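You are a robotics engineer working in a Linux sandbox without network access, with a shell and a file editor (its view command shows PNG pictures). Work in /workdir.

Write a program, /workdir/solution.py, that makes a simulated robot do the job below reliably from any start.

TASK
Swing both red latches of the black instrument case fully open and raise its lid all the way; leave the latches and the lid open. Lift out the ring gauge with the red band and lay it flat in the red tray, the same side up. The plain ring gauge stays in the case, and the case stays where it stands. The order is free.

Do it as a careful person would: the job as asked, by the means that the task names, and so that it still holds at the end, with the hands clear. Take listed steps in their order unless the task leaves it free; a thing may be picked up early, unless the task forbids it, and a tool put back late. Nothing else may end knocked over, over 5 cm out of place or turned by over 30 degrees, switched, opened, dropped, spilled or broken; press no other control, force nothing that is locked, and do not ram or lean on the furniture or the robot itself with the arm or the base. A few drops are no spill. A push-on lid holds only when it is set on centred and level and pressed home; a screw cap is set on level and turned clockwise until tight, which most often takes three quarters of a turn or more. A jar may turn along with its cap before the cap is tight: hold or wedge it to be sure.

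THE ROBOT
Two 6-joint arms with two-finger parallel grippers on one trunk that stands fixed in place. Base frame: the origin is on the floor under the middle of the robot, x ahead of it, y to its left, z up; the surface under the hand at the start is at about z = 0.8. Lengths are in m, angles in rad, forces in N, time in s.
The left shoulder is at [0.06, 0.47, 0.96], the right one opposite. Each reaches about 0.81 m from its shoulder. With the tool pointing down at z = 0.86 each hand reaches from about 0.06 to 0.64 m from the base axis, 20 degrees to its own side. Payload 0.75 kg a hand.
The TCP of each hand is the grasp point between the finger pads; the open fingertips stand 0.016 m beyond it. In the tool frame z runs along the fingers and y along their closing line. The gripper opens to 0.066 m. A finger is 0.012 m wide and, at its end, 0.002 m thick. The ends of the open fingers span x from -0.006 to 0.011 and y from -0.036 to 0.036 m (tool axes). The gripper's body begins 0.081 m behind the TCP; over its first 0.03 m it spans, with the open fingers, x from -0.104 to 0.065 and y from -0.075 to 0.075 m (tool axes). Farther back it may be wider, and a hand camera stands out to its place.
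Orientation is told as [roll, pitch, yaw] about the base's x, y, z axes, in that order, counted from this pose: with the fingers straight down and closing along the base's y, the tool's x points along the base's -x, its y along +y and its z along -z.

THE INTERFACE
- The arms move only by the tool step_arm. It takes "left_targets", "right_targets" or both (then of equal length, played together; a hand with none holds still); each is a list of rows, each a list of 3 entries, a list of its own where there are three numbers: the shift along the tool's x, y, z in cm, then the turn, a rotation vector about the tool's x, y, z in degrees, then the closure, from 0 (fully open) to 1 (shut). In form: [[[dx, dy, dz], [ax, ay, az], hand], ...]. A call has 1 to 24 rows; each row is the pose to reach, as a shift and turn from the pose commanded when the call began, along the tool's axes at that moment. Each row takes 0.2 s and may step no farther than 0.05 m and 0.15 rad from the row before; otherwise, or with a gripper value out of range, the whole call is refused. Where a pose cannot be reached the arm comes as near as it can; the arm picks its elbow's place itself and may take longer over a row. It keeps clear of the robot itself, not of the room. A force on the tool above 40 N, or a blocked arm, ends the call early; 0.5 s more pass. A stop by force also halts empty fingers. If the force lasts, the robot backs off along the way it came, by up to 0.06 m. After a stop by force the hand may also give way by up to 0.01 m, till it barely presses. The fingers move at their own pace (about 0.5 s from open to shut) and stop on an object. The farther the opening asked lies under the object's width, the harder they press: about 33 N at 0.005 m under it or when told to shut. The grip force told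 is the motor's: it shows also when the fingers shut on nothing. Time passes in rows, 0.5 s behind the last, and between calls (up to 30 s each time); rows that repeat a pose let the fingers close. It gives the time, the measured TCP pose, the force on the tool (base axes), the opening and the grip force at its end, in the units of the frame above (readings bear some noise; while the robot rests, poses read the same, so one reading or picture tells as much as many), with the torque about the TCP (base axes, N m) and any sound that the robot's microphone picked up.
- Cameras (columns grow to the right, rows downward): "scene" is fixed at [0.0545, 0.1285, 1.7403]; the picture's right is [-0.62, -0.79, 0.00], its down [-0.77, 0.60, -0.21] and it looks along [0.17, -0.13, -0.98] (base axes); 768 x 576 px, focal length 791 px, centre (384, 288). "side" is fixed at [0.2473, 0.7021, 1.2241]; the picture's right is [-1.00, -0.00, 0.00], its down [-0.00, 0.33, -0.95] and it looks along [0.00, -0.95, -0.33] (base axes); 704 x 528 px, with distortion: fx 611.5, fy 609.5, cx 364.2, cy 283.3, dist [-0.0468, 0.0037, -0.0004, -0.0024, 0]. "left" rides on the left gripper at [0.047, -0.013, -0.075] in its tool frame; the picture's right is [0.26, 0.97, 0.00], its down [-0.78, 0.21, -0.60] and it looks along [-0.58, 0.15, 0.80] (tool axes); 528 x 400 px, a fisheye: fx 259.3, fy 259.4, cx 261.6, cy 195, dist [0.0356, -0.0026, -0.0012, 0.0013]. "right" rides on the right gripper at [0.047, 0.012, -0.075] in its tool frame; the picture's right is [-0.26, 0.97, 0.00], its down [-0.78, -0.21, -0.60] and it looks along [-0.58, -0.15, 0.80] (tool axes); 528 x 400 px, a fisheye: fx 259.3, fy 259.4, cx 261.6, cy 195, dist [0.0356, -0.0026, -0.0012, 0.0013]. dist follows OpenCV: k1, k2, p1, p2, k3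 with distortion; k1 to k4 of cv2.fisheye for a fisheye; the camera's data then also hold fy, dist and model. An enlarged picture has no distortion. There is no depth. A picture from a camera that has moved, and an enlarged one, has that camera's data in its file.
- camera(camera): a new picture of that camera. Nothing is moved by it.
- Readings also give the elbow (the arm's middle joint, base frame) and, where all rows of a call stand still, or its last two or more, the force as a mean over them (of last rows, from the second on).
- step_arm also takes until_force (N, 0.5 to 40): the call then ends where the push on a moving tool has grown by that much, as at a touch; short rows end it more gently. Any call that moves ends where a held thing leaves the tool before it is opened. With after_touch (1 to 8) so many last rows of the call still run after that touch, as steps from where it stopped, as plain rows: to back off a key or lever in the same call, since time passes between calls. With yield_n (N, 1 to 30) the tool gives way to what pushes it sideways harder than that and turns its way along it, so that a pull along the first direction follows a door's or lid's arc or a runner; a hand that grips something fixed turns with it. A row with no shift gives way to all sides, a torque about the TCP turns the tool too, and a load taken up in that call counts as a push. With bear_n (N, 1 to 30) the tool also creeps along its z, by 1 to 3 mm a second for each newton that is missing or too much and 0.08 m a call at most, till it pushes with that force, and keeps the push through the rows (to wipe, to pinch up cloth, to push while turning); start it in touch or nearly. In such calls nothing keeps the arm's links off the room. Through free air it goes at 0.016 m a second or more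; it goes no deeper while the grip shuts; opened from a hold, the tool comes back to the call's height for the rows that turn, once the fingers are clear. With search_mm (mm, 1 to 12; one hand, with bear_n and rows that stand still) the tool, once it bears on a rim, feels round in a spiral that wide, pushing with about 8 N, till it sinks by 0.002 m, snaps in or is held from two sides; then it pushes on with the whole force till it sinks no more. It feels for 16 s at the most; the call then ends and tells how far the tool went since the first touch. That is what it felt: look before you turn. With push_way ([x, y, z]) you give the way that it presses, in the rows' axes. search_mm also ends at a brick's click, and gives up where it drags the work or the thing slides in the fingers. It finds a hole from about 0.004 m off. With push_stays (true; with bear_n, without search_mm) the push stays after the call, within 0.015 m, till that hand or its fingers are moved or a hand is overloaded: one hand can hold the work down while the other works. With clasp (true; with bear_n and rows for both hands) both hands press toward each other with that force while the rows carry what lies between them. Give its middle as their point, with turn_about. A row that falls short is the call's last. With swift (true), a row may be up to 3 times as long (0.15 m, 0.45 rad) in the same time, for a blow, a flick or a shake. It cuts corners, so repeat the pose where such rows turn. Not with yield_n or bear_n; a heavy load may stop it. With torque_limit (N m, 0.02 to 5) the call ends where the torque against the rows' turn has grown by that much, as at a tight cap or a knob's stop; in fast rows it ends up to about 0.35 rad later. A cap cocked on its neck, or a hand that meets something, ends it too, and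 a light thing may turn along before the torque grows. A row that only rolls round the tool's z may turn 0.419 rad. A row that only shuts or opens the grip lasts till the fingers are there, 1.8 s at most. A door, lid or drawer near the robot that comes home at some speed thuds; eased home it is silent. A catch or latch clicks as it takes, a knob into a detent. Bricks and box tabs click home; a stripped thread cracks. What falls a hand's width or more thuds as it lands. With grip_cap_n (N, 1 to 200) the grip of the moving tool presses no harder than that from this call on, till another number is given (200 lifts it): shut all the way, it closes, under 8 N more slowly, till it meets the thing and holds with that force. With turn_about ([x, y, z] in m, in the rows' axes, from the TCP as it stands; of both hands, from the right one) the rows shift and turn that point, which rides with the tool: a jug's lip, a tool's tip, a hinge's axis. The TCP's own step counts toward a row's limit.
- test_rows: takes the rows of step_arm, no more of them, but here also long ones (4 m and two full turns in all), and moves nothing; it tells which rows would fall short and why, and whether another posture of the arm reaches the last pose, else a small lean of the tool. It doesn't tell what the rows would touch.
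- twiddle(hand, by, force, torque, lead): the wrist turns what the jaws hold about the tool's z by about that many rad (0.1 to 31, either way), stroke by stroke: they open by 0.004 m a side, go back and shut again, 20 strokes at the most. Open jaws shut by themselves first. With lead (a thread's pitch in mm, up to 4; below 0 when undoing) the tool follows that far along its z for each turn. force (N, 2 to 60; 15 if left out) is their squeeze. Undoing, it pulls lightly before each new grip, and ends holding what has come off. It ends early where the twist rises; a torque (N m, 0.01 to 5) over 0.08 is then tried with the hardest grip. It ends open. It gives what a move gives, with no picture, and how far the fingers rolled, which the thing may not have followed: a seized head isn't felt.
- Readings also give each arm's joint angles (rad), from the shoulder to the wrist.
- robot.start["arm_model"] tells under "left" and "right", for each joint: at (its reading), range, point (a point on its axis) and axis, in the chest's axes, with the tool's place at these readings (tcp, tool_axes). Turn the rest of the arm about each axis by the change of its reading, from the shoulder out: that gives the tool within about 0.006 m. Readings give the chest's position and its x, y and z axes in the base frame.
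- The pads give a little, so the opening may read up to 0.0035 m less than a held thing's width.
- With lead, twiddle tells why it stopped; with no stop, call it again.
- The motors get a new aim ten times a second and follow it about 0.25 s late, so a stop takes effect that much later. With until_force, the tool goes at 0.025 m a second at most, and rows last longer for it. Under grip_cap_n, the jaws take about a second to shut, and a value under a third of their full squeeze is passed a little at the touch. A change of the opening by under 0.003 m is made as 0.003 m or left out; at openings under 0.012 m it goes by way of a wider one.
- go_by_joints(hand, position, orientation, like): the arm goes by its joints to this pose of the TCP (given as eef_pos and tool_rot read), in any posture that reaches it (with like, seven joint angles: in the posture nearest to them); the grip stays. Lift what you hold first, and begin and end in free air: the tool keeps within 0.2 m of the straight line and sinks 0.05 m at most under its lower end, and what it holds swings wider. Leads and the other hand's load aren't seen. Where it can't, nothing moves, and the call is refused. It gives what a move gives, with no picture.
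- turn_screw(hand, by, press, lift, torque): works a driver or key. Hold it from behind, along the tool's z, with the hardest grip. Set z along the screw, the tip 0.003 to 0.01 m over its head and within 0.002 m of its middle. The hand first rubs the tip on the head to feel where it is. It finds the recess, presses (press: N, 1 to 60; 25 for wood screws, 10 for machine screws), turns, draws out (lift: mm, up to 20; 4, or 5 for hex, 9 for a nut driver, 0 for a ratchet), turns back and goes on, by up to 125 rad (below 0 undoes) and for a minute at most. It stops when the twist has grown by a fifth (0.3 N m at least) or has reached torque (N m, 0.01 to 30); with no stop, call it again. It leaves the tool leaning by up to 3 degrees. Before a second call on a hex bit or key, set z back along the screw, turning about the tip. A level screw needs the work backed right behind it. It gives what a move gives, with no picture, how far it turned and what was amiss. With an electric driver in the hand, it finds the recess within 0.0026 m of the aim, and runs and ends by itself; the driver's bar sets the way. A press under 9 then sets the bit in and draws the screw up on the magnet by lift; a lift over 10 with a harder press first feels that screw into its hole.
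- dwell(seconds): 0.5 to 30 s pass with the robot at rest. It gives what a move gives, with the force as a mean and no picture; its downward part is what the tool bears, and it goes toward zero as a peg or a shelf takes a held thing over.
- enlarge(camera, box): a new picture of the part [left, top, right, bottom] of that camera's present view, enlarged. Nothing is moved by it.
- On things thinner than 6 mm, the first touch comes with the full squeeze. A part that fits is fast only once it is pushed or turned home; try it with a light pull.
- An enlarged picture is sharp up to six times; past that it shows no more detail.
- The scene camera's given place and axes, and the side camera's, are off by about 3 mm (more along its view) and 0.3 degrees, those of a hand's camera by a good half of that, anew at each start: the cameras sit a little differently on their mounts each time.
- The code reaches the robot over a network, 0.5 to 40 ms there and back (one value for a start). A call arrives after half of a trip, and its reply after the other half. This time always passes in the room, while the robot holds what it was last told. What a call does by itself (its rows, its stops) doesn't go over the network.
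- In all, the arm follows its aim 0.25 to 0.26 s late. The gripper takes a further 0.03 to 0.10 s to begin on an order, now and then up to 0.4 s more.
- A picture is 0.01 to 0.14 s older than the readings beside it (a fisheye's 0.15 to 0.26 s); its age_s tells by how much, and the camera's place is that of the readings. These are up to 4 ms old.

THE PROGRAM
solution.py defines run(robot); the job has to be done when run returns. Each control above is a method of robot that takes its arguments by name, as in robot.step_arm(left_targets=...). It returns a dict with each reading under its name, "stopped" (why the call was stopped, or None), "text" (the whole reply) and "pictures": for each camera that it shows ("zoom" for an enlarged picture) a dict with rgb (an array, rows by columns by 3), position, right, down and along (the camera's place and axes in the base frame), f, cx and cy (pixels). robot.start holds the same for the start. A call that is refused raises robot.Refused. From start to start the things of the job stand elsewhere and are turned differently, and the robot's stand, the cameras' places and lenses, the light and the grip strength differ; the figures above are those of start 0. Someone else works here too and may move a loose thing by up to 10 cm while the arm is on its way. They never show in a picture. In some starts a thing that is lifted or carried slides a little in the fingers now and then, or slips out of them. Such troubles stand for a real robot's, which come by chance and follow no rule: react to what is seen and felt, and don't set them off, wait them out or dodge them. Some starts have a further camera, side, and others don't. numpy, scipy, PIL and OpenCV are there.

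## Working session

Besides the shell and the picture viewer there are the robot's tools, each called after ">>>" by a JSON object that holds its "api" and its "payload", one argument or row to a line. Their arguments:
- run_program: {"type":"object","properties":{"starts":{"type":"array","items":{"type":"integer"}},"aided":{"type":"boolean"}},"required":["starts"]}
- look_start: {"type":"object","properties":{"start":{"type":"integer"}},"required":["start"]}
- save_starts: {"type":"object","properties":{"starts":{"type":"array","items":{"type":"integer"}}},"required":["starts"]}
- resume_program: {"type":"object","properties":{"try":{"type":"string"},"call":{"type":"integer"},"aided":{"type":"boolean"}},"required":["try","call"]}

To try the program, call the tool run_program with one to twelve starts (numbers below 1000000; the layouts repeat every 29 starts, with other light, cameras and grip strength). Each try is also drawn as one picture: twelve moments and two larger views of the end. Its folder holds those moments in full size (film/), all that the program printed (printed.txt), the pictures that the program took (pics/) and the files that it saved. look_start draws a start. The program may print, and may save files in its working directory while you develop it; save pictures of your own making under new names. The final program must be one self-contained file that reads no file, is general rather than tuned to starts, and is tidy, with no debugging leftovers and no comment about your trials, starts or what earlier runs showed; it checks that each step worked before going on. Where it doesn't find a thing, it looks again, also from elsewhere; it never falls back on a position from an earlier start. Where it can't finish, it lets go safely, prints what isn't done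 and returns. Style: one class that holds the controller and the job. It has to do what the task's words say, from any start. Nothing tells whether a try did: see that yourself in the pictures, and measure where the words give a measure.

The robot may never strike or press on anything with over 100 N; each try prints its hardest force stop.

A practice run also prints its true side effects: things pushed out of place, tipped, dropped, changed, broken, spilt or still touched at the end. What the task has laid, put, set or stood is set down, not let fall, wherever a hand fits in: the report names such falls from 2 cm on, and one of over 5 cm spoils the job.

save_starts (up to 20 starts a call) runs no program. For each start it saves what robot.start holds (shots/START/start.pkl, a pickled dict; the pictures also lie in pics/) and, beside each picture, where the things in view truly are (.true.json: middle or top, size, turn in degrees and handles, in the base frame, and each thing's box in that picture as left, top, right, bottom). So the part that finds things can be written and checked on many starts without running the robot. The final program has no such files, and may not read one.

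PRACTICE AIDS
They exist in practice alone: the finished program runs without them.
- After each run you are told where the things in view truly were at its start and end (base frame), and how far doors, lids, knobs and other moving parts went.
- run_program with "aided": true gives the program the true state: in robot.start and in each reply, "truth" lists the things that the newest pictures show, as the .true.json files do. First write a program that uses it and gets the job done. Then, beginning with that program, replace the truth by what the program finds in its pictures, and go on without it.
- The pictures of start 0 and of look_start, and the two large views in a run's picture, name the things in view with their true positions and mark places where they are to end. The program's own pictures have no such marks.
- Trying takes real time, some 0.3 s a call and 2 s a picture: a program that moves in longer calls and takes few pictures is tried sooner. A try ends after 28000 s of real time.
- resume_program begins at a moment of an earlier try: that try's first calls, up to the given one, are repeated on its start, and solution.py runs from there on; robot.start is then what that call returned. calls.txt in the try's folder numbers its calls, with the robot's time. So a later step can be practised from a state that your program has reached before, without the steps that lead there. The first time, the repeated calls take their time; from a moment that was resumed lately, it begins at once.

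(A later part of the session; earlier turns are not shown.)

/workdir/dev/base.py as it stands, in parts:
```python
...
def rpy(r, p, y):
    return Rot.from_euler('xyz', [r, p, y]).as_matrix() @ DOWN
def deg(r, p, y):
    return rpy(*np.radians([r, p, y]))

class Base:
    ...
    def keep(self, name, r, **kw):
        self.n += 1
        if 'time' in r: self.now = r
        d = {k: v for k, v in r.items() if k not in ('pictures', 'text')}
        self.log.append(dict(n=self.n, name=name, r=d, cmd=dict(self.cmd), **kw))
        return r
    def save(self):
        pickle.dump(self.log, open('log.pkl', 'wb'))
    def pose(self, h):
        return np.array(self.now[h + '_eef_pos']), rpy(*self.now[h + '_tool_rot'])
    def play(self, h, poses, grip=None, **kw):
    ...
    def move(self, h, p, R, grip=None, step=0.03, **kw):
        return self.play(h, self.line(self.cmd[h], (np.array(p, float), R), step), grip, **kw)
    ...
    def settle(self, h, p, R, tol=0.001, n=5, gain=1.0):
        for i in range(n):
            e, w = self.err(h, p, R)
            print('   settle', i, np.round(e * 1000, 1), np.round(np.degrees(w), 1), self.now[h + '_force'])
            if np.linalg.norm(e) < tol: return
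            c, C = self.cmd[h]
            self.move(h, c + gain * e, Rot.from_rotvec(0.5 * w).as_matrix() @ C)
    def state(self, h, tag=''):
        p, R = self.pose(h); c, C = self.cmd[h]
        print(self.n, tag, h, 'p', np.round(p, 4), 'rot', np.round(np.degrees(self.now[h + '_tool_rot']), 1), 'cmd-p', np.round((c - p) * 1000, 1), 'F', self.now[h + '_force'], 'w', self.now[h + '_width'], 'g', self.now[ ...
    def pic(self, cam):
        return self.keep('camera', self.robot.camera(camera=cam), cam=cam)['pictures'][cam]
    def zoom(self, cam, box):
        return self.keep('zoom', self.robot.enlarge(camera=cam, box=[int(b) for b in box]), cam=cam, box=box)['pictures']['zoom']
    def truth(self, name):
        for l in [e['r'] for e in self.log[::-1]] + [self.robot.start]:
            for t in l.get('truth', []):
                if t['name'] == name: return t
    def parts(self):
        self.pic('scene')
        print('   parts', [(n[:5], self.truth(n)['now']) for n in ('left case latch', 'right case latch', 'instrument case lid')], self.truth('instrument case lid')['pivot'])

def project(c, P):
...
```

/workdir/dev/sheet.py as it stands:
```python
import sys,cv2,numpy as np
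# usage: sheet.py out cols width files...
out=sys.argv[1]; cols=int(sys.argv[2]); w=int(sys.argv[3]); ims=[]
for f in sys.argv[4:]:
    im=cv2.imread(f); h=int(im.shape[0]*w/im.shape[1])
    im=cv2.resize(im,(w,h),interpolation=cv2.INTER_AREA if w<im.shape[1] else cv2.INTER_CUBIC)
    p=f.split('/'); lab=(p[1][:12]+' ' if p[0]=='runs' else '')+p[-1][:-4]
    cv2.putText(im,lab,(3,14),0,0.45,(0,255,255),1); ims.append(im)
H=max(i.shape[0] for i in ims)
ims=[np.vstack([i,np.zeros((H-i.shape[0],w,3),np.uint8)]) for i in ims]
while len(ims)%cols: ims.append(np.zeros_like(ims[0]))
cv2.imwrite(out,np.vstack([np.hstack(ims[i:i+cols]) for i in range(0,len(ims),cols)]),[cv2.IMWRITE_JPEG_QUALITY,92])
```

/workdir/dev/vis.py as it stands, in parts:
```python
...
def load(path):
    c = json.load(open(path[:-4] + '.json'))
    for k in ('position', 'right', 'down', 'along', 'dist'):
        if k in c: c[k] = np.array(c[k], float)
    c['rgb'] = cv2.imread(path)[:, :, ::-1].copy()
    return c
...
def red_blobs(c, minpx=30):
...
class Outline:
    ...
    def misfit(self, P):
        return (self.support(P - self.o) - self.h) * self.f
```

View /tmp/s.jpg

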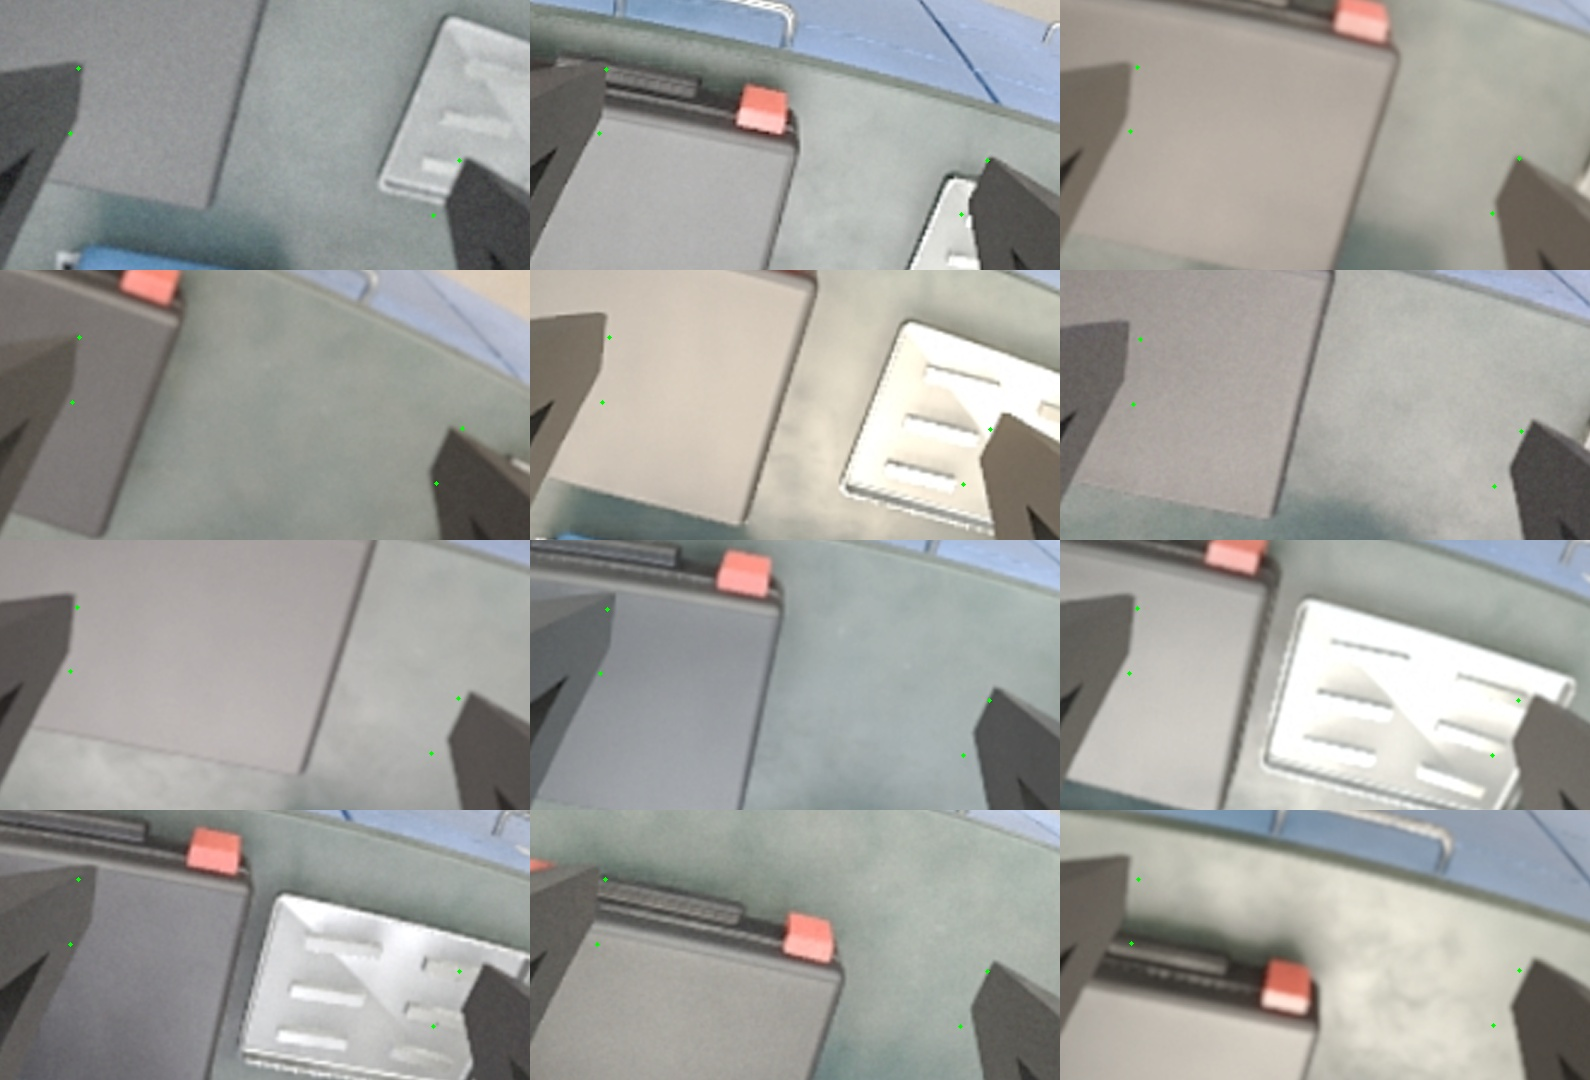

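```bash
cd /workdir; cat > dev/fitfinger.py <<'E'
import sys; sys.path.insert(0,'dev')
from vis import *
import pickle
from base import rpy
from scipy.optimize import minimize
from scipy.ndimage import map_coordinates
np.set_printoptions(suppress=True,precision=2,linewidth=150)
def verts(q,side,w):
    # A: outer rear edge (z=-10), B rear tip corner, C far tip corner, D far edge at z=-10
    ax,ay,bx,by,bz,cx,cz,dx=q
    return np.array([[ax,side*(w+ay),-10],[bx,side*(w+by),bz],[bx,side*w,bz],[cx,side*w,cz],[dx,side*w,-10]])/1000
def samples(q,w):
    P=[];T=[];S=[]
    for side in(-1,1):
        V=verts(q,side,w)
        for i,n in((0,14),(2,8),(3,14)):
            for s in np.linspace(.12,.9,n): P.append(V[i]+s*(V[i+1]-V[i])); T.append((V[i+1]-V[i])/np.linalg.norm(V[i+1]-V[i])); S.append(side)
    return np.array(P),np.array(T),np.array(S)
class V:
    def __init__(s,d,h):
        s.c=d['pictures'][h]; s.R=rpy(*d[h+'_tool_rot']); s.p=np.array(d[h+'_eef_pos']); s.w=d[h+'_width']*500
        g=np.log(cv2.GaussianBlur(s.c['rgb'].astype(np.float32).mean(2),(0,0),1.0)+40)
        s.gy,s.gx=np.gradient(g)
    def score(s,q,t):
        P,T,S=samples(q,s.w); t=np.atleast_2d(t)/1000
        a=project(s.c,s.p+P@s.R.T); b=project(s.c,s.p+(P+1e-3*T)@s.R.T); d=b-a; d/=np.linalg.norm(d,axis=1,keepdims=True); n=np.stack([-d[:,1],d[:,0]],1)*S[:,None]
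        uv=project(s.c,(s.p+(P[None]+t[:,None])@s.R.T).reshape(-1,3))
        gx=map_coordinates(s.gx,uv.T[::-1],order=1).reshape(len(t),-1); gy=map_coordinates(s.gy,uv.T[::-1],order=1).reshape(len(t),-1)
        g=gx*n[:,0]+gy*n[:,1]
        return (np.sign(g)*np.log1p(np.abs(g)/0.03)).mean(1)
vs=[V(pickle.load(open(f'shots/{s}/start.pkl','rb')),h) for h in('left','right') for s in range(29)]
q=np.array([16,10,7,2,16,-3,16,-15.])
G=np.array(np.meshgrid(*[np.arange(-7,7.1,1)]*3)).reshape(3,-1).T
for it in range(4):
    ts=[];sc=[]
    for v in vs:
        t=G[np.argmax(v.score(q,G))]; r=minimize(lambda t:-v.score(q,t)[0],t,method='Nelder-Mead',options=dict(xatol=.03,fatol=1e-3,initial_simplex=t+np.vstack([np.zeros(3),.6*np.eye(3)]))); ts.append(r.x); sc.append(-r.fun)
    ts=np.array(ts); m=ts.mean(0); print(it,q,'mean',m,'L',ts[:29].mean(0),'R',ts[29:].mean(0),'sd',ts.std(0),'score',np.mean(sc),np.min(sc))
    ts-=m*[1,0,1]; q[[0,2,5,7]]+=m[0]; q[[4,6]]+=m[2]
    r=minimize(lambda q:-np.mean([v.score(q,t)[0] for v,t in zip(vs[::2],ts[::2])]),q,method='Nelder-Mead',options=dict(maxfev=300,initial_simplex=q+np.vstack([np.zeros(8),np.eye(8)]))); q=r.x
print(q); print(np.c_[ts,sc][:12])
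ims=[]
for i in np.argsort(sc)[[0,1,2,3,20,40]]:
    v=vs[i]; k=2.2; lo=np.array([140,85])
    im=cv2.warpAffine(v.c['rgb'][:,:,::-1],np.array([[k,0,-k*lo[0]],[0,k,-k*lo[1]]]),(560,380),flags=cv2.INTER_CUBIC); im=(255*(im/255.)**0.7).astype(np.uint8)
    for u in (project(v.c,v.p+(samples(q,v.w)[0]+ts[i]/1000)@v.R.T)-lo)*k: cv2.circle(im,tuple(np.round(u).astype(int)),1,(0,255,0),-1)
    cv2.putText(im,f'{i} {sc[i]:.2f} {ts[i]}',(5,20),0,.5,(0,255,255)); ims.append(im)
cv2.imwrite('/tmp/s.jpg',np.vstack([np.hstack(ims[i:i+3]) for i in range(0,6,3)]))
E
time python3 dev/fitfinger.py
```

```text
0 [ 16.  10.   7.   2.  16.  -3.  16. -15.] mean [ 1.45 -0.27 -0.9 ] L [ 1.54 -0.5  -1.43] R [ 1.36 -0.03 -0.36] sd [2.68 1.9  3.47] score 0.8828293840804142 0.5752298476000792
1 [ 17.47   4.15   7.97   7.53  15.57   1.62  15.01 -10.48] mean [-1.35  0.05  0.19] L [-1.29  0.02 -0.62] R [-1.41  0.09  1.01] sd [1.78 1.67 2.91] score 1.2389950085664407 0.888949428237111
2 [15.88  4.6   6.71  7.54 15.6  -1.51 16.17 -6.23] mean [ 0.14  0.03 -0.47] L [ 0.3  -0.38 -1.33] R [-0.02  0.43  0.38] sd [1.47 1.58 2.38] score 1.5726136629661558 1.1061718145619754
3 [15.83  4.67  6.76  7.68 15.26 -1.35 15.64 -5.87] mean [ 0.03 -0.02 -0.03] L [ 0.23 -0.46 -0.98] R [-0.17  0.42  0.92] sd [1.52 1.68 2.59] score 1.5761254753653662 1.1101337981009496
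[15.84  4.68  6.79  7.67 15.21 -1.32 15.54 -5.81]
[[-1.2   0.47 -0.12  1.81]
 [ 1.38 -3.22 -5.57  1.38]
 [-1.89 -1.15 -0.18  1.53]
 [-3.68 -1.42  2.86  1.32]
 [ 2.31 -0.77 -1.91  1.98]
 [ 2.02 -1.29 -3.88  1.84]
 [ 0.69 -0.25 -2.51  1.83]
 [-0.28  0.38  2.32  1.46]
 [ 1.33  0.06 -3.34  1.62]
 [ 0.9   2.76 -0.56  1.47]
 [ 0.81 -1.27 -1.89  1.45]
 [ 2.71 -1.19 -4.22  1.51]]
real	0m41.145s
user	0m53.763s
sys	0m1.710s
```

View /tmp/s.jpg

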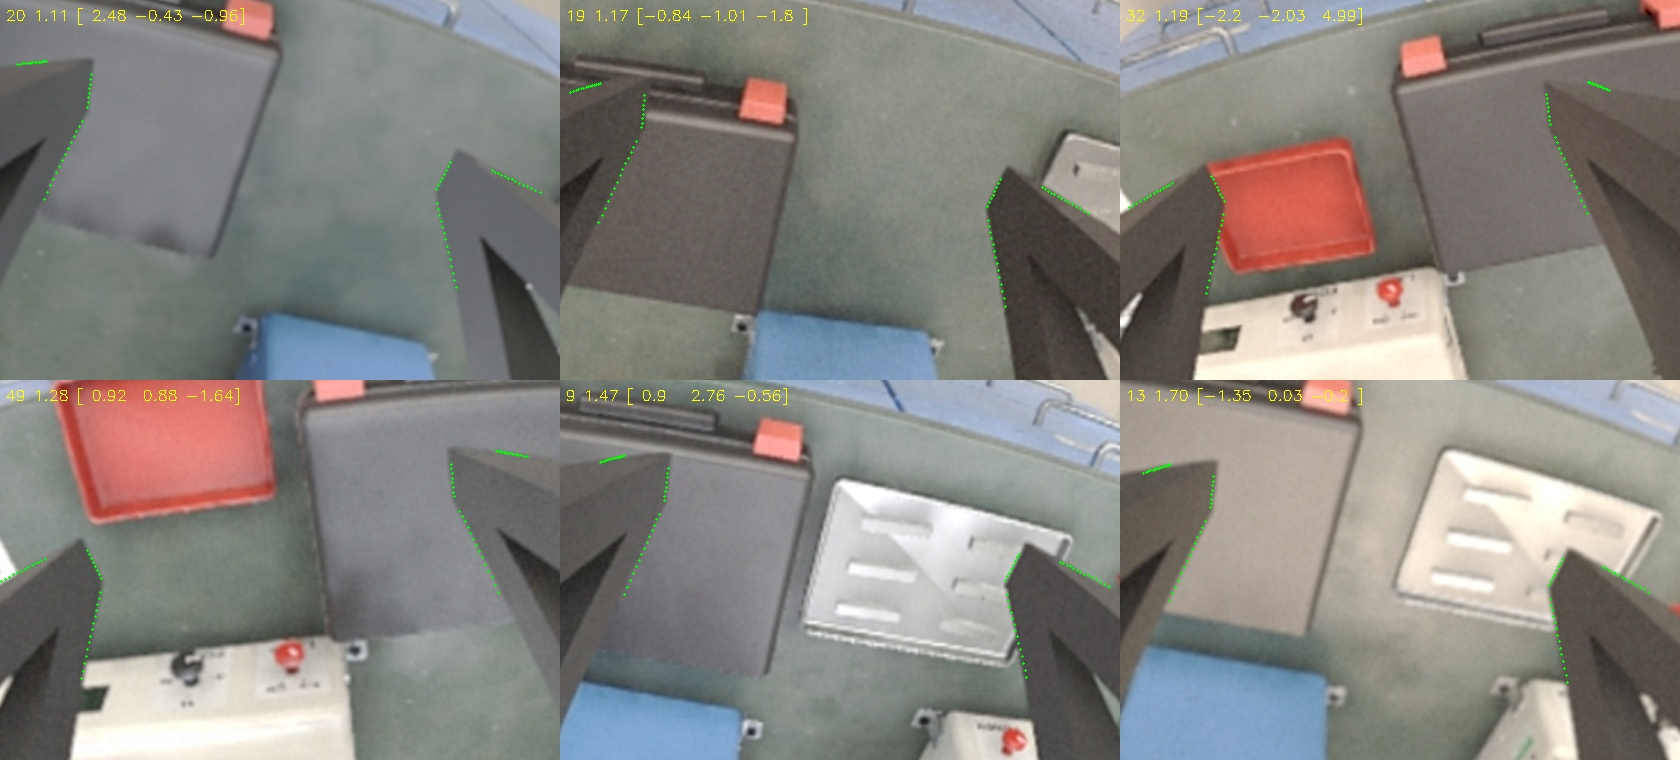

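```bash
cd /workdir; python3 - <<'E'
s=open('dev/fitfinger.py').read()
s=s.replace("ax,ay,bx,by,bz,cx,cz,dx=q","ax,ay,bx,by,bz,cx,cz,dx,dy=q").replace("[dx,side*w,-10]","[dx,side*(w+dy),-10]")
s=s.replace("q=np.array([16,10,7,2,16,-3,16,-15.])","q=np.array([18,8,6.8,2,15.5,-1.4,15.5,-11,2.])").replace("np.zeros(8),np.eye(8)","np.zeros(9),.5*np.eye(9)").replace("maxfev=300","maxfev=600")
s=s.replace("g=np.log(cv2.GaussianBlur(s.c['rgb'].astype(np.float32).mean(2),(0,0),1.0)+40)","g=cv2.GaussianBlur(s.c['rgb'].astype(np.float32).mean(2),(0,0),0.8)/120")
open('dev/fitfinger.py','w').write(s)
E
time python3 dev/fitfinger.py
```

```text
0 [ 18.    8.    6.8   2.   15.5  -1.4  15.5 -11.    2. ] mean [0.1  0.01 0.25] L [ 0.29 -0.07 -0.54] R [-0.09  0.1   1.04] sd [1.56 1.51 2.33] score 1.3794079615076713 0.9235863614936449
1 [ 14.58   9.5    7.87   3.09  16.32  -1.78  15.72 -10.41   2.22] mean [ 0.01  0.12 -0.18] L [ 0.07 -0.04 -0.78] R [-0.05  0.27  0.43] sd [1.47 1.45 2.04] score 1.7574804106117925 1.1060202671010584
2 [ 14.06  11.03   7.7    4.18  15.82  -1.62  15.94 -10.48   2.3 ] mean [-0.01  0.11  0.05] L [ 0.06 -0.01 -0.56] R [-0.07  0.23  0.67] sd [1.48 1.45 2.08] score 1.768520596766217 1.104284109566034
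3 [ 14.07  11.08   7.67   4.18  15.88  -1.63  16.01 -10.46   2.29] mean [-0.    0.11  0.  ] L [ 0.06 -0.01 -0.61] R [-0.07  0.23  0.61] sd [1.48 1.45 2.07] score 1.768704041894459 1.104261226138094
[ 14.07  11.09   7.66   4.19  15.88  -1.64  16.02 -10.46   2.3 ]
[[-1.22  0.7  -0.05  1.97]
 [-1.47 -0.17 -0.1   1.66]
 [-1.92 -0.93 -0.09  1.75]
 [-3.68 -1.18  3.    1.46]
 [ 2.45 -0.52 -1.99  2.38]
 [ 2.11 -1.04 -3.95  2.05]
 [ 0.77  0.03 -2.53  2.02]
 [-0.23  0.64  2.18  1.69]
 [ 1.45  0.37 -3.2   1.79]
 [ 0.96  3.03 -0.58  1.53]
 [ 0.81 -0.95 -1.9   1.64]
 [ 2.67 -0.92 -4.09  1.76]]
real	0m55.967s
user	1m9.242s
sys	0m1.730s
```

```bash
cd /workdir
cat > dev/x.py <<'E'
import itertools
_S=np.array([d for d in itertools.product([-1,0,1],repeat=3) if any(d)],float); _S/=np.linalg.norm(_S,axis=1,keepdims=True)
LATCH=np.vstack([(np.array(list(itertools.product([-5.9,-5.3],[-11.9,11.9],[-1.3,32.4])))[:,None]+2.1*_S).reshape(-1,3),list(itertools.product([-5.9,4],[-13.9,13.9],[27.3,34.3]))])/1000
NOSE=np.array([-.0016,0,.016])
def ry(a): return Rot.from_euler('y',a,degrees=True).as_matrix()
def fit_latch(b,h,piv,camshift):
    c=b.pic(h); u,v=project(c,piv+[-.004,0,.02])[0]
    z=b.zoom(h,[u-70,max(v-70,0),u+70,max(v-70,0)+140])
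    z=dict(z); z['position']=z['position']-b.pose(h)[1]@camshift
    ol=Outline(z,red_blobs(z,500)[0]['px'])
    def res(x): return np.r_[ol.misfit(LATCH@Rot.from_rotvec(np.radians(x[3:])).as_matrix().T+piv+x[:3]/1000)/.4,x[:3]/20,x[3:]/3]
    s=least_squares(res,np.zeros(6),loss='soft_l1'); print('  fit',s.x.round(1),'rms',np.std(s.fun[:48]*.4).round(2))
    return piv+s.x[:3]/1000,Rot.from_rotvec(np.radians(s.x[3:])).as_matrix()
def side(b,p,w=45):
    s=b.robot.start['pictures']['side']; u,v=project(s,p)[0]; v=min(v,s['rgb'].shape[0]-w)
    b.zoom('side',[u-w*4/3,v-w,u+w*4/3,v+w])
E
cat > dev/e2.py <<'E'
def run(robot):
    b = Base(robot); h='left'
    piv = np.array(b.truth('left case latch')['pivot']); R=deg(0,-25,0); cs=np.array([-1.5,-.2,-.1])/1000
    p=piv+[-.004,0,.06]-R@NOSE
    b.move(h,p,R); b.settle(h,p,R,n=2)
    o,W=fit_latch(b,h,piv,cs)
    p=o+W@[0,0,.026]-R@NOSE
    b.move(h,p+[-.001,0,.012],R,grip=0.35); b.settle(h,p+[-.001,0,.012],R,n=2)
    b.move(h,p,R); b.settle(h,p,R); b.state(h); side(b,piv+[0,0,.02]); b.pic(h)
    b.move(h,*b.cmd[h],grip=1.0); b.state(h,'closed'); side(b,piv+[0,0,.02])
    g=np.array([-.0045,0,.029]); c0=b.cmd[h][0]
    for a in range(10,91,10):
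        b.move(h,c0+ry(-a)@g-g,b.cmd[h][1]); b.state(h,f'a{a}'); b.parts()
        if a in(30,60,90): side(b,piv+[0,0,.02])
    b.move(h,*b.cmd[h],grip=0.35); b.state(h,'open'); b.parts()
    b.move(h,p+[-.004,0,.04],R,grip=0); b.parts(); fit=b.pic(h); side(b,piv+[0,0,.02]); b.zoom(h,[170,20,350,200])
    b.save()
E
cat > dev/mk.sh <<'E'
cd /workdir; (cat dev/base.py; grep -v '^from base' dev/vis.py; cat dev/x.py; cat dev/$1.py) > solution.py; python3 -c "import solution"
E
sh dev/mk.sh e2
```

```text
(no output)
```

>>> {"api": "run_program", "payload": {
  "starts": [1],
  "aided": true
}}

```text
start 1: the program ran to its end; ended at 18 s after 41 calls; force stops 0; side effects: extenso case lid was not taken as far as it goes; picture: runs/005_start1/film.png
truly, at the start (base frame, m): left case latch middle [0.391, 0.209, 0.836], turned to 0.0 degrees (shut 0.0, open 80.0); right case latch middle [0.391, 0.025, 0.836], turned to 0.0 degrees (shut 0.0, open 80.0); instrument case lid middle [0.49, 0.117, 0.85], turned to -0.0 degrees (shut 0.0, open 100.0); scrap tray middle [0.412, -0.207, 0.812], turned 92.0 degrees; thread ring gauge middle [0.49, 0.167, 0.814], turned -88.0 degrees; instrument case middle [0.483, 0.117, 0.818], turned -90.0 degrees; plain impact blank middle [0.45, 0.405, 0.809], turned -86.0 degrees; projector lamp switch middle [0.585, -0.2, 0.86], turned to -0.0 degrees (shut 0.0, open 70.0); plain impact blank middle [0.49, 0.405, 0.809], turned -87.0 degrees; plain impact blank middle [0.53, 0.405, 0.809], turned -88.0 degrees
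truly, at the end (base frame, m): left case latch middle [0.377, 0.209, 0.818], turned to 78.5 degrees (shut 0.0, open 80.0); right case latch middle [0.392, 0.025, 0.836], turned to 0.0 degrees (shut 0.0, open 80.0); instrument case lid middle [0.489, 0.117, 0.85], turned to -0.0 degrees (shut 0.0, open 100.0); scrap tray middle [0.412, -0.207, 0.812], turned 92.0 degrees; thread ring gauge middle [0.49, 0.167, 0.814], turned -88.0 degrees; instrument case middle [0.483, 0.117, 0.818], turned -90.0 degrees; plain impact blank middle [0.45, 0.405, 0.809], turned -86.0 degrees; plain impact blank middle [0.49, 0.405, 0.809], turned -87.0 degrees; plain impact blank middle [0.53, 0.405, 0.809], turned -88.0 degrees; steel specimen tray middle [0.49, 0.45, 0.808], turned -90.0 degrees; middle window bench drawer middle [0.541, 0.15, 0.666], slid to 0.0 (shut 0.0, open 0.38); notched impact bar middle [0.45, 0.495, 0.809], turned -89.0 degrees; notched impact bar middle [0.49, 0.495, 0.809], turned -92.0 degrees; notched impact bar middle [0.53, 0.495, 0.809], turned -94.0 degrees; notching machine clamp lever middle [0.74, 0.285, 1.023], turned to 0.0 degrees (shut 0.0, open 70.0); notching machine wheel middle [0.76, 0.104, 0.923], turned to 0.0 degrees (shut 0.0, open 720.0)
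truly, parts that move: left case latch turns from 0 (shut) to 80 (open) degrees: 0 at the start, 0 to 78.5 on the way, 78.5 at the end; right case latch turns from 0 (shut) to 80 (open) degrees: 0 at the start, 0 to 0 on the way, 0 at the end; instrument case lid turns from 0 (shut) to 100 (open) degrees: -0 at the start, -0 to -0 on the way, -0 at the end; projector lamp switch turns from 0 (shut) to 70 (open) degrees: -0 at the start, -0 to -0 on the way, -0 at the end; middle window bench drawer slides from 0 (shut) to 380 (open) mm: 0 at the start, 0 to 0 on the way, 0 at the end; notching machine clamp lever turns from 0 (shut) to 70 (open) degrees: 0 at the start, 0 to 0 on the way, 0 at the end; notching machine wheel turns from 0 (shut) to 720 (open) degrees: 0 at the start, 0 to 0 on the way, 0 at the end
[-1.5  2.3 -6.5] [0.6 0.5 0.2] [1.2, -3.2, 6.3]
   settle 1 [-0.8  0.6  0. ] [ 0.5  0.4 -0.2] [2.1, -3.9, 7.1]
9  left p [0.389  0.2057 0.8607] rot [ -0.5 -25.4   0.4] cmd-p [-2.3  2.8 -6.5] F [2.1, -3.9, 7.1] w 0.0429 g 0.1 {}
12 closed left p [0.389  0.2057 0.8605] rot [ -0.5 -25.4   0.4] cmd-p [-2.3  2.8 -6.3] F [-1.3, -0.7, 7.5] w 0.0277 g 32.9 {}
14 a10 left p [0.3889 0.2056 0.8604] rot [ -0.5 -25.7   0.4] cmd-p [-7.1  2.9 -7.4] F [9.6, -9.5, 11.0] w 0.0277 g 33.5 {}
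   parts [('left ', 0.2), ('right', 0.0), ('instr', -0.0)] [0.58, 0.117, 0.836]
16 a20 left p [0.3885 0.2057 0.8604] rot [ -0.6 -26.2   0.4] cmd-p [-11.4   2.8  -9.5] F [17.0, -12.5, 8.7] w 0.0277 g 32.8 {}
   parts [('left ', 0.6), ('right', 0.0), ('instr', -0.0)] [0.58, 0.117, 0.836]
18 a30 left p [0.3851 0.2059 0.8604] rot [ -0.8 -26.5   0.7] cmd-p [-12.2   2.6 -12.3] F [18.8, -11.1, 9.8] w 0.0277 g 32.6 {}
   parts [('left ', 1.0), ('right', 0.0), ('instr', -0.0)] [0.578, 0.118, 0.836]
21 a40 left p [0.3838 0.2059 0.8603] rot [ -1.  -26.9   0.6] cmd-p [-14.6   2.6 -15.8] F [18.1, -8.8, 13.7] w 0.0277 g 33.4 {}
   parts [('left ', 2.2), ('right', 0.0), ('instr', -0.0)] [0.577, 0.119, 0.836]
23 a50 left p [0.3756 0.2056 0.8562] rot [ -0.5 -26.6  -0.4] cmd-p [ -9.5   2.9 -15.8] F [6.0, -4.2, 16.3] w 0.0279 g 32.8 {}
   parts [('left ', 18.9), ('right', 0.0), ('instr', -0.0)] [0.577, 0.119, 0.836]
25 a60 left p [0.3717 0.2054 0.853 ] rot [ -0.7 -26.6   0. ] cmd-p [ -7.8   3.1 -17.2] F [0.0, 2.7, 21.1] w 0.0277 g 32.3 {}
   parts [('left ', 27.9), ('right', 0.0), ('instr', -0.0)] [0.577, 0.119, 0.836]
28 a70 left p [0.3662 0.2045 0.8449] rot [ -0.4 -26.1  -0.3] cmd-p [ -3.7   4.  -14. ] F [-4.5, -0.2, 17.9] w 0.0279 g 32.9 {}
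   parts [('left ', 47.4), ('right', 0.0), ('instr', -0.0)] [0.578, 0.119, 0.836]
30 a80 left p [0.3639 0.204  0.8356] rot [ -0.4 -25.5  -0.1] cmd-p [-2.   4.5 -9.8] F [-3.6, -1.9, 13.3] w 0.0277 g 33.1 {}
   parts [('left ', 66.5), ('right', 0.0), ('instr', -0.0)] [0.579, 0.118, 0.836]
32 a90 left p [0.364  0.2036 0.8294] rot [ -0.4 -25.5  -0.1] cmd-p [-1.8  4.9 -8.7] F [-2.7, -2.0, 12.5] w 0.0277 g 32.5 {}
   parts [('left ', 78.1), ('right', 0.0), ('instr', -0.0)] [0.58, 0.118, 0.836]
35 open left p [0.364  0.2036 0.8292] rot [ -0.4 -25.5   0. ] cmd-p [-1.8  4.9 -8.5] F [0.5, -0.9, -0.5] w 0.0427 g 0.1 {}
   parts [('left ', 78.5), ('right', 0.0), ('instr', -0.0)] [0.58, 0.118, 0.836]
   parts [('left ', 78.5), ('right', 0.0), ('instr', -0.0)] [0.58, 0.118, 0.836]
```

```bash
cd /workdir; head -12 runs/005_start1/printed.txt | cut -c1-150; P=runs/005_start1/pics; ls $P | grep png | tr '\n' ' '; python3 dev/sheet.py /tmp/s.jpg 4 400 $(ls $P/*zoom.png | tail -7) $(ls $P/*left.png | tail -1)
```

```text
   settle 0 [-0.3  2.4 -6.1] [0.8 0.4 0.1] [2.2, -3.0, 6.3]
   settle 1 [-1.1  0.4 -0.1] [ 0.4  0.4 -0.2] [1.2, -2.6, 5.7]
  fit [ 0.4 -2.5  1.9  0.5  0.1 -0.7] rms 0.33
   settle 0 [-0.2 -0.7 -3.4] [ 0.3  0.3 -0.2] [-0.5, -1.1, 4.7]
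   settle 1 [-0.2  0.5 -0.4] [0.3 0.2 0.2] [-4.1, 3.6, 4.4]
   settle 0 [-1.5  2.3 -6.5] [0.6 0.5 0.2] [1.2, -3.2, 6.3]
   settle 1 [-0.8  0.6  0. ] [ 0.5  0.4 -0.2] [2.1, -3.9, 7.1]
9  left p [0.389  0.2057 0.8607] rot [ -0.5 -25.4   0.4] cmd-p [-2.3  2.8 -6.5] F [2.1, -3.9, 7.1] w 0.0429 g 0.1 {}
12 closed left p [0.389  0.2057 0.8605] rot [ -0.5 -25.4   0.4] cmd-p [-2.3  2.8 -6.3] F [-1.3, -0.7, 7.5] w 0.0277 g 32.9 {}
14 a10 left p [0.3889 0.2056 0.8604] rot [ -0.5 -25.7   0.4] cmd-p [-7.1  2.9 -7.4] F [9.6, -9.5, 11.0] w 0.0277 g 33.5 {}
   parts [('left ', 0.2), ('right', 0.0), ('instr', -0.0)] [0.58, 0.117, 0.836]
16 a20 left p [0.3885 0.2057 0.8604] rot [ -0.6 -26.2   0.4] cmd-p [-11.4   2.8  -9.5] F [17.0, -12.5, 8.7] w 0.0277 g 32.8 {}
000_left.png 000_right.png 000_scene.png 000_side.png 004_left.png 005_zoom.png 011_zoom.png 012_left.png 014_zoom.png 016_scene.png 018_scene.png 020_scene.png 021_zoom.png 023_scene.png 025_scene.png 027_scene.png 028_zoom.png 030_scene.png 032_scene.png 034_scene.png 035_zoom.png 037_scene.png 039_scene.png 040_left.png 041_zoom.png 042_zoom.png 
```

View /tmp/s.jpg

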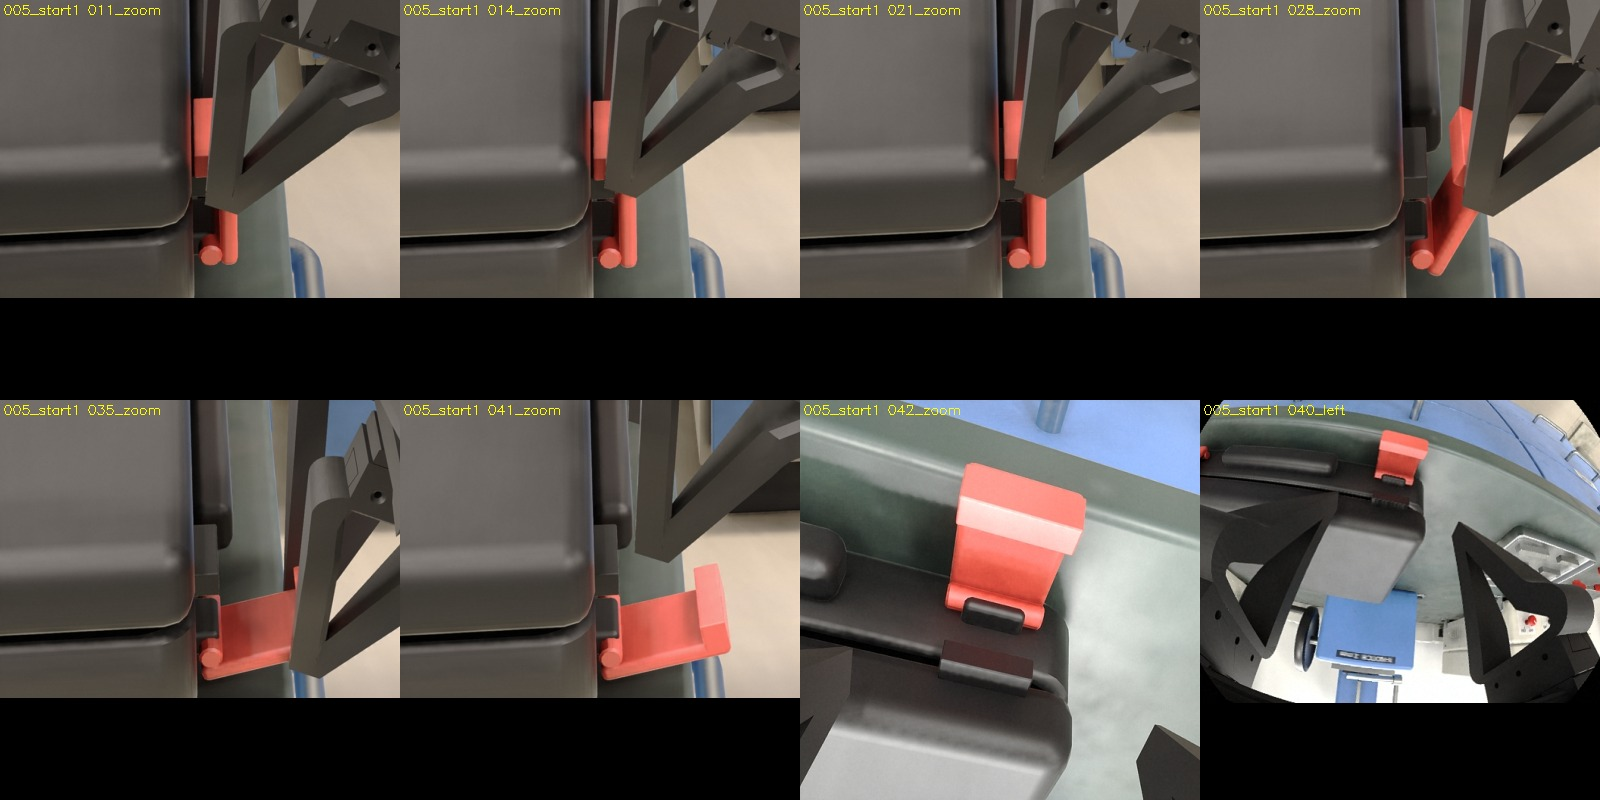

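```bash
cd /workdir; cat > dev/e3.py <<'E'
def latch(b,h,name,cs):
    piv = np.array(b.truth(name)['pivot']); R=deg(0,-25,0)
    p=piv+[-.004,0,.06]-R@NOSE
    b.move(h,p,R,grip=0); b.settle(h,p,R,n=1)
    o,W=fit_latch(b,h,piv,cs)
    p=o+W@[0,0,.026]-R@NOSE
    b.move(h,p+[-.001,0,.012],R,grip=0.35); b.settle(h,p+[-.001,0,.012],R,n=1)
    b.move(h,p,R); b.settle(h,p,R,n=3)
    b.move(h,*b.cmd[h],grip=1.0); b.state(h,'closed')
    g=np.array([-.0045,0,.029]); c0,C0=b.cmd[h]; G=o+g
    for a,t in [(8,8),(16,16),(24,24),(40,24),(55,16),(70,8),(85,0),(100,0)]:
        b.move(h,o+ry(-a)@g+ry(-t)@(c0-G),ry(-t)@C0); b.state(h,f'a{a}'); b.parts()
    b.move(h,*b.cmd[h],grip=0.35)
    b.move(h,p+[-.015,0,.04],R,grip=0.35); b.parts()
    return o,W
def run(robot):
    b = Base(robot); h='left'; cs=np.array([-1.5,-.2,-.1])/1000
    b.move('right',[.3,-.35,1.12],deg(0,0,0))
    latch(b,h,'right case latch',cs)
    o,W=latch(b,h,'left case latch',cs)
    R=deg(0,-45,0); p=o+W@[.003,0,.023]-R@NOSE
    b.move(h,p+[-.01,0,.008],R,grip=.4); b.settle(h,p+[-.01,0,.008],R,n=2)
    b.move(h,p,R); b.settle(h,p,R,n=4); side(b,o+[0,0,.02]); b.pic(h)
    b.move(h,*b.cmd[h],grip=1.0); b.state(h,'closed'); side(b,o+[0,0,.02])
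    H=o+[.184,0,.017]; c0,C0=b.cmd[h]
    for a in (3,6,10,15,20,30):
        b.move(h,H+ry(a)@(c0-H),ry(a)@C0,step=.01); b.state(h,f'lid{a}'); b.parts()
    side(b,b.pose(h)[0],90); b.pic(h)
    b.move(h,*b.cmd[h],grip=0.4); b.state(h,'open'); b.parts()
    b.keep('dwell',robot.dwell(seconds=3)); b.parts()
    b.save()
E
sed -i "s/            print('   settle'/            if 0: print('   settle'/" dev/base.py; sh dev/mk.sh e3
```

```text
(no output)
```

>>> {"api": "run_program", "payload": {
  "starts": [1],
  "aided": true
}}

```text
start 1: the program ran to its end; ended at 59 s after 91 calls; force stops 2, the hardest at 40 N; side effects: master ring was pushed out of place; extenso case lid was not taken as far as it goes; picture: runs/006_start1/film.png
truly, at the start (base frame, m): left case latch middle [0.391, 0.209, 0.836], turned to 0.0 degrees (shut 0.0, open 80.0); right case latch middle [0.391, 0.025, 0.836], turned to 0.0 degrees (shut 0.0, open 80.0); instrument case lid middle [0.49, 0.117, 0.85], turned to -0.0 degrees (shut 0.0, open 100.0); scrap tray middle [0.412, -0.207, 0.812], turned 92.0 degrees; thread ring gauge middle [0.49, 0.167, 0.814], turned -88.0 degrees; instrument case middle [0.483, 0.117, 0.818], turned -90.0 degrees; plain impact blank middle [0.45, 0.405, 0.809], turned -86.0 degrees; projector lamp switch middle [0.585, -0.2, 0.86], turned to -0.0 degrees (shut 0.0, open 70.0); plain impact blank middle [0.49, 0.405, 0.809], turned -87.0 degrees; plain impact blank middle [0.53, 0.405, 0.809], turned -88.0 degrees
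truly, at the end (base frame, m): left case latch middle [0.386, 0.216, 0.836], turned to 7.5 degrees (shut 0.0, open 80.0); right case latch middle [0.393, 0.032, 0.836], turned to 0.5 degrees (shut 0.0, open 80.0); instrument case lid middle [0.489, 0.127, 0.85], turned to -0.0 degrees (shut 0.0, open 100.0); scrap tray middle [0.412, -0.207, 0.812], turned 92.0 degrees; instrument case middle [0.483, 0.127, 0.818], turned -88.0 degrees; thread ring gauge middle [0.543, 0.173, 0.814], turned -97.0 degrees; plain impact blank middle [0.45, 0.405, 0.809], turned -86.0 degrees; plain impact blank middle [0.49, 0.405, 0.809], turned -87.0 degrees; plain impact blank middle [0.53, 0.405, 0.809], turned -88.0 degrees; steel specimen tray middle [0.49, 0.45, 0.808], turned -90.0 degrees; notched impact bar middle [0.45, 0.495, 0.809], turned -89.0 degrees; middle window bench drawer middle [0.541, 0.15, 0.666], slid to 0.0 (shut 0.0, open 0.38); notched impact bar middle [0.49, 0.495, 0.809], turned -92.0 degrees; notched impact bar middle [0.53, 0.495, 0.809], turned -94.0 degrees; notching clamp jaw middle [0.749, 0.23, 0.978], slid to 0.0 (shut 0.0, open 0.013); notching machine clamp lever middle [0.74, 0.285, 1.023], turned to 0.0 degrees (shut 0.0, open 70.0)
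truly, parts that move: left case latch turns from 0 (shut) to 80 (open) degrees: 0 at the start, 0 to 7.5 on the way, 7.5 at the end; right case latch turns from 0 (shut) to 80 (open) degrees: 0 at the start, 0 to 0.5 on the way, 0.5 at the end; instrument case lid turns from 0 (shut) to 100 (open) degrees: -0 at the start, -0 to -0 on the way, -0 at the end; projector lamp switch turns from 0 (shut) to 70 (open) degrees: -0 at the start, -0 to -0 on the way, -0 at the end; projector focus dial turns from 0 (shut) to 200 (open) degrees: -0 at the start, -0 to -0 on the way, -0 at the end; middle window bench drawer slides from 0 (shut) to 380 (open) mm: 0 at the start, 0 to 0 on the way, 0 at the end; notching machine wheel turns from 0 (shut) to 720 (open) degrees: 0 at the start, 0 to 0 on the way, 0 at the end; notching machine clamp lever turns from 0 (shut) to 70 (open) degrees: 0 at the start, 0 to 0 on the way, 0 at the end
instr', -0.0)] [0.571, 0.124, 0.836]
STOPPED stopped in row 2 (left hand): the force on the tool passed its limit at 40 N (the readings are from after the stop); the commanded pose is now the measured one
55 a85 left p [0.3762 0.2084 0.8592] rot [ -0.9 -28.7   0. ] cmd-p [0. 0. 0.] F [-2.0, -0.8, 2.8] w 0.0277 g 33.3 {}
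   parts [('left ', -0.0), ('right', 0.0), ('instr', -0.0)] [0.571, 0.123, 0.836]
STOPPED stopped in row 2 (left hand): the force on the tool passed its limit at 40 N (the readings are from after the stop); the commanded pose is now the measured one
57 a100 left p [0.3772 0.208  0.859 ] rot [  0.1 -25.2   0.2] cmd-p [0. 0. 0.] F [0.7, -3.0, 2.9] w 0.0277 g 33.1 {}
   parts [('left ', -0.0), ('right', 0.0), ('instr', -0.0)] [0.572, 0.123, 0.836]
   parts [('left ', 0.0), ('right', 0.0), ('instr', -0.0)] [0.572, 0.123, 0.836]
72 closed left p [0.3856 0.2077 0.858 ] rot [ -0.8 -45.3   0.8] cmd-p [ 0.5  3.  -3.8] F [-1.6, 0.4, 4.4] w 0.0277 g 33.1 {}
74 lid3 left p [0.3846 0.2096 0.8581] rot [  0.3 -41.4   0. ] cmd-p [2.5 1.1 6.1] F [0.6, -2.6, -9.6] w 0.0275 g 33.0 {}
   parts [('left ', -0.0), ('right', 0.0), ('instr', -0.0)] [0.577, 0.122, 0.836]
76 lid6 left p [0.3829 0.2123 0.8588] rot [  1.2 -37.4  -0.1] cmd-p [ 5.6 -1.6 15.3] F [0.8, -1.4, -16.4] w 0.0275 g 32.9 {}
   parts [('left ', -0.0), ('right', 0.0), ('instr', -0.0)] [0.575, 0.124, 0.836]
78 lid10 left p [0.3854 0.2133 0.8702] rot [  1.8 -33.3  -0.2] cmd-p [ 5.9 -2.6 17. ] F [0.1, -1.4, -17.6] w 0.0275 g 33.4 {}
   parts [('left ', -0.0), ('right', 0.0), ('instr', -0.0)] [0.576, 0.125, 0.837]
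80 lid15 left p [0.3901 0.215  0.8843] rot [  1.7 -28.1   0.2] cmd-p [ 5.9 -4.3 19. ] F [0.6, -0.3, -17.8] w 0.0275 g 32.7 {}
   parts [('left ', -0.0), ('right', 0.0), ('instr', -0.0)] [0.577, 0.126, 0.836]
82 lid20 left p [0.3959 0.2147 0.9001] rot [  1.8 -23.2   0.5] cmd-p [ 6.2 -4.  18.8] F [-1.3, 1.4, -17.4] w 0.0275 g 33.1 {}
   parts [('left ', 0.0), ('right', 0.0), ('instr', -0.0)] [0.579, 0.127, 0.835]
84 lid30 left p [0.417  0.2141 0.9456] rot [  0.7 -14.6   1.4] cmd-p [ 1.2 -3.4  2.6] F [-12.1, 11.3, -8.3] w 0.0277 g 33.3 {}
   parts [('left ', 6.7), ('right', 0.1), ('instr', -0.0)] [0.584, 0.131, 0.832]
88 open left p [0.4171 0.2142 0.9455] rot [  0.7 -14.5   1.4] cmd-p [ 1.1 -3.5  2.7] F [-0.3, 0.6, 0.8] w 0.0396 g 0.1 {}
   parts [('left ', 7.5), ('right', 0.5), ('instr', -0.0)] [0.579, 0.13, 0.836]
   parts [('left ', 7.5), ('right', 0.5), ('instr', -0.0)] [0.579, 0.13, 0.836]
```

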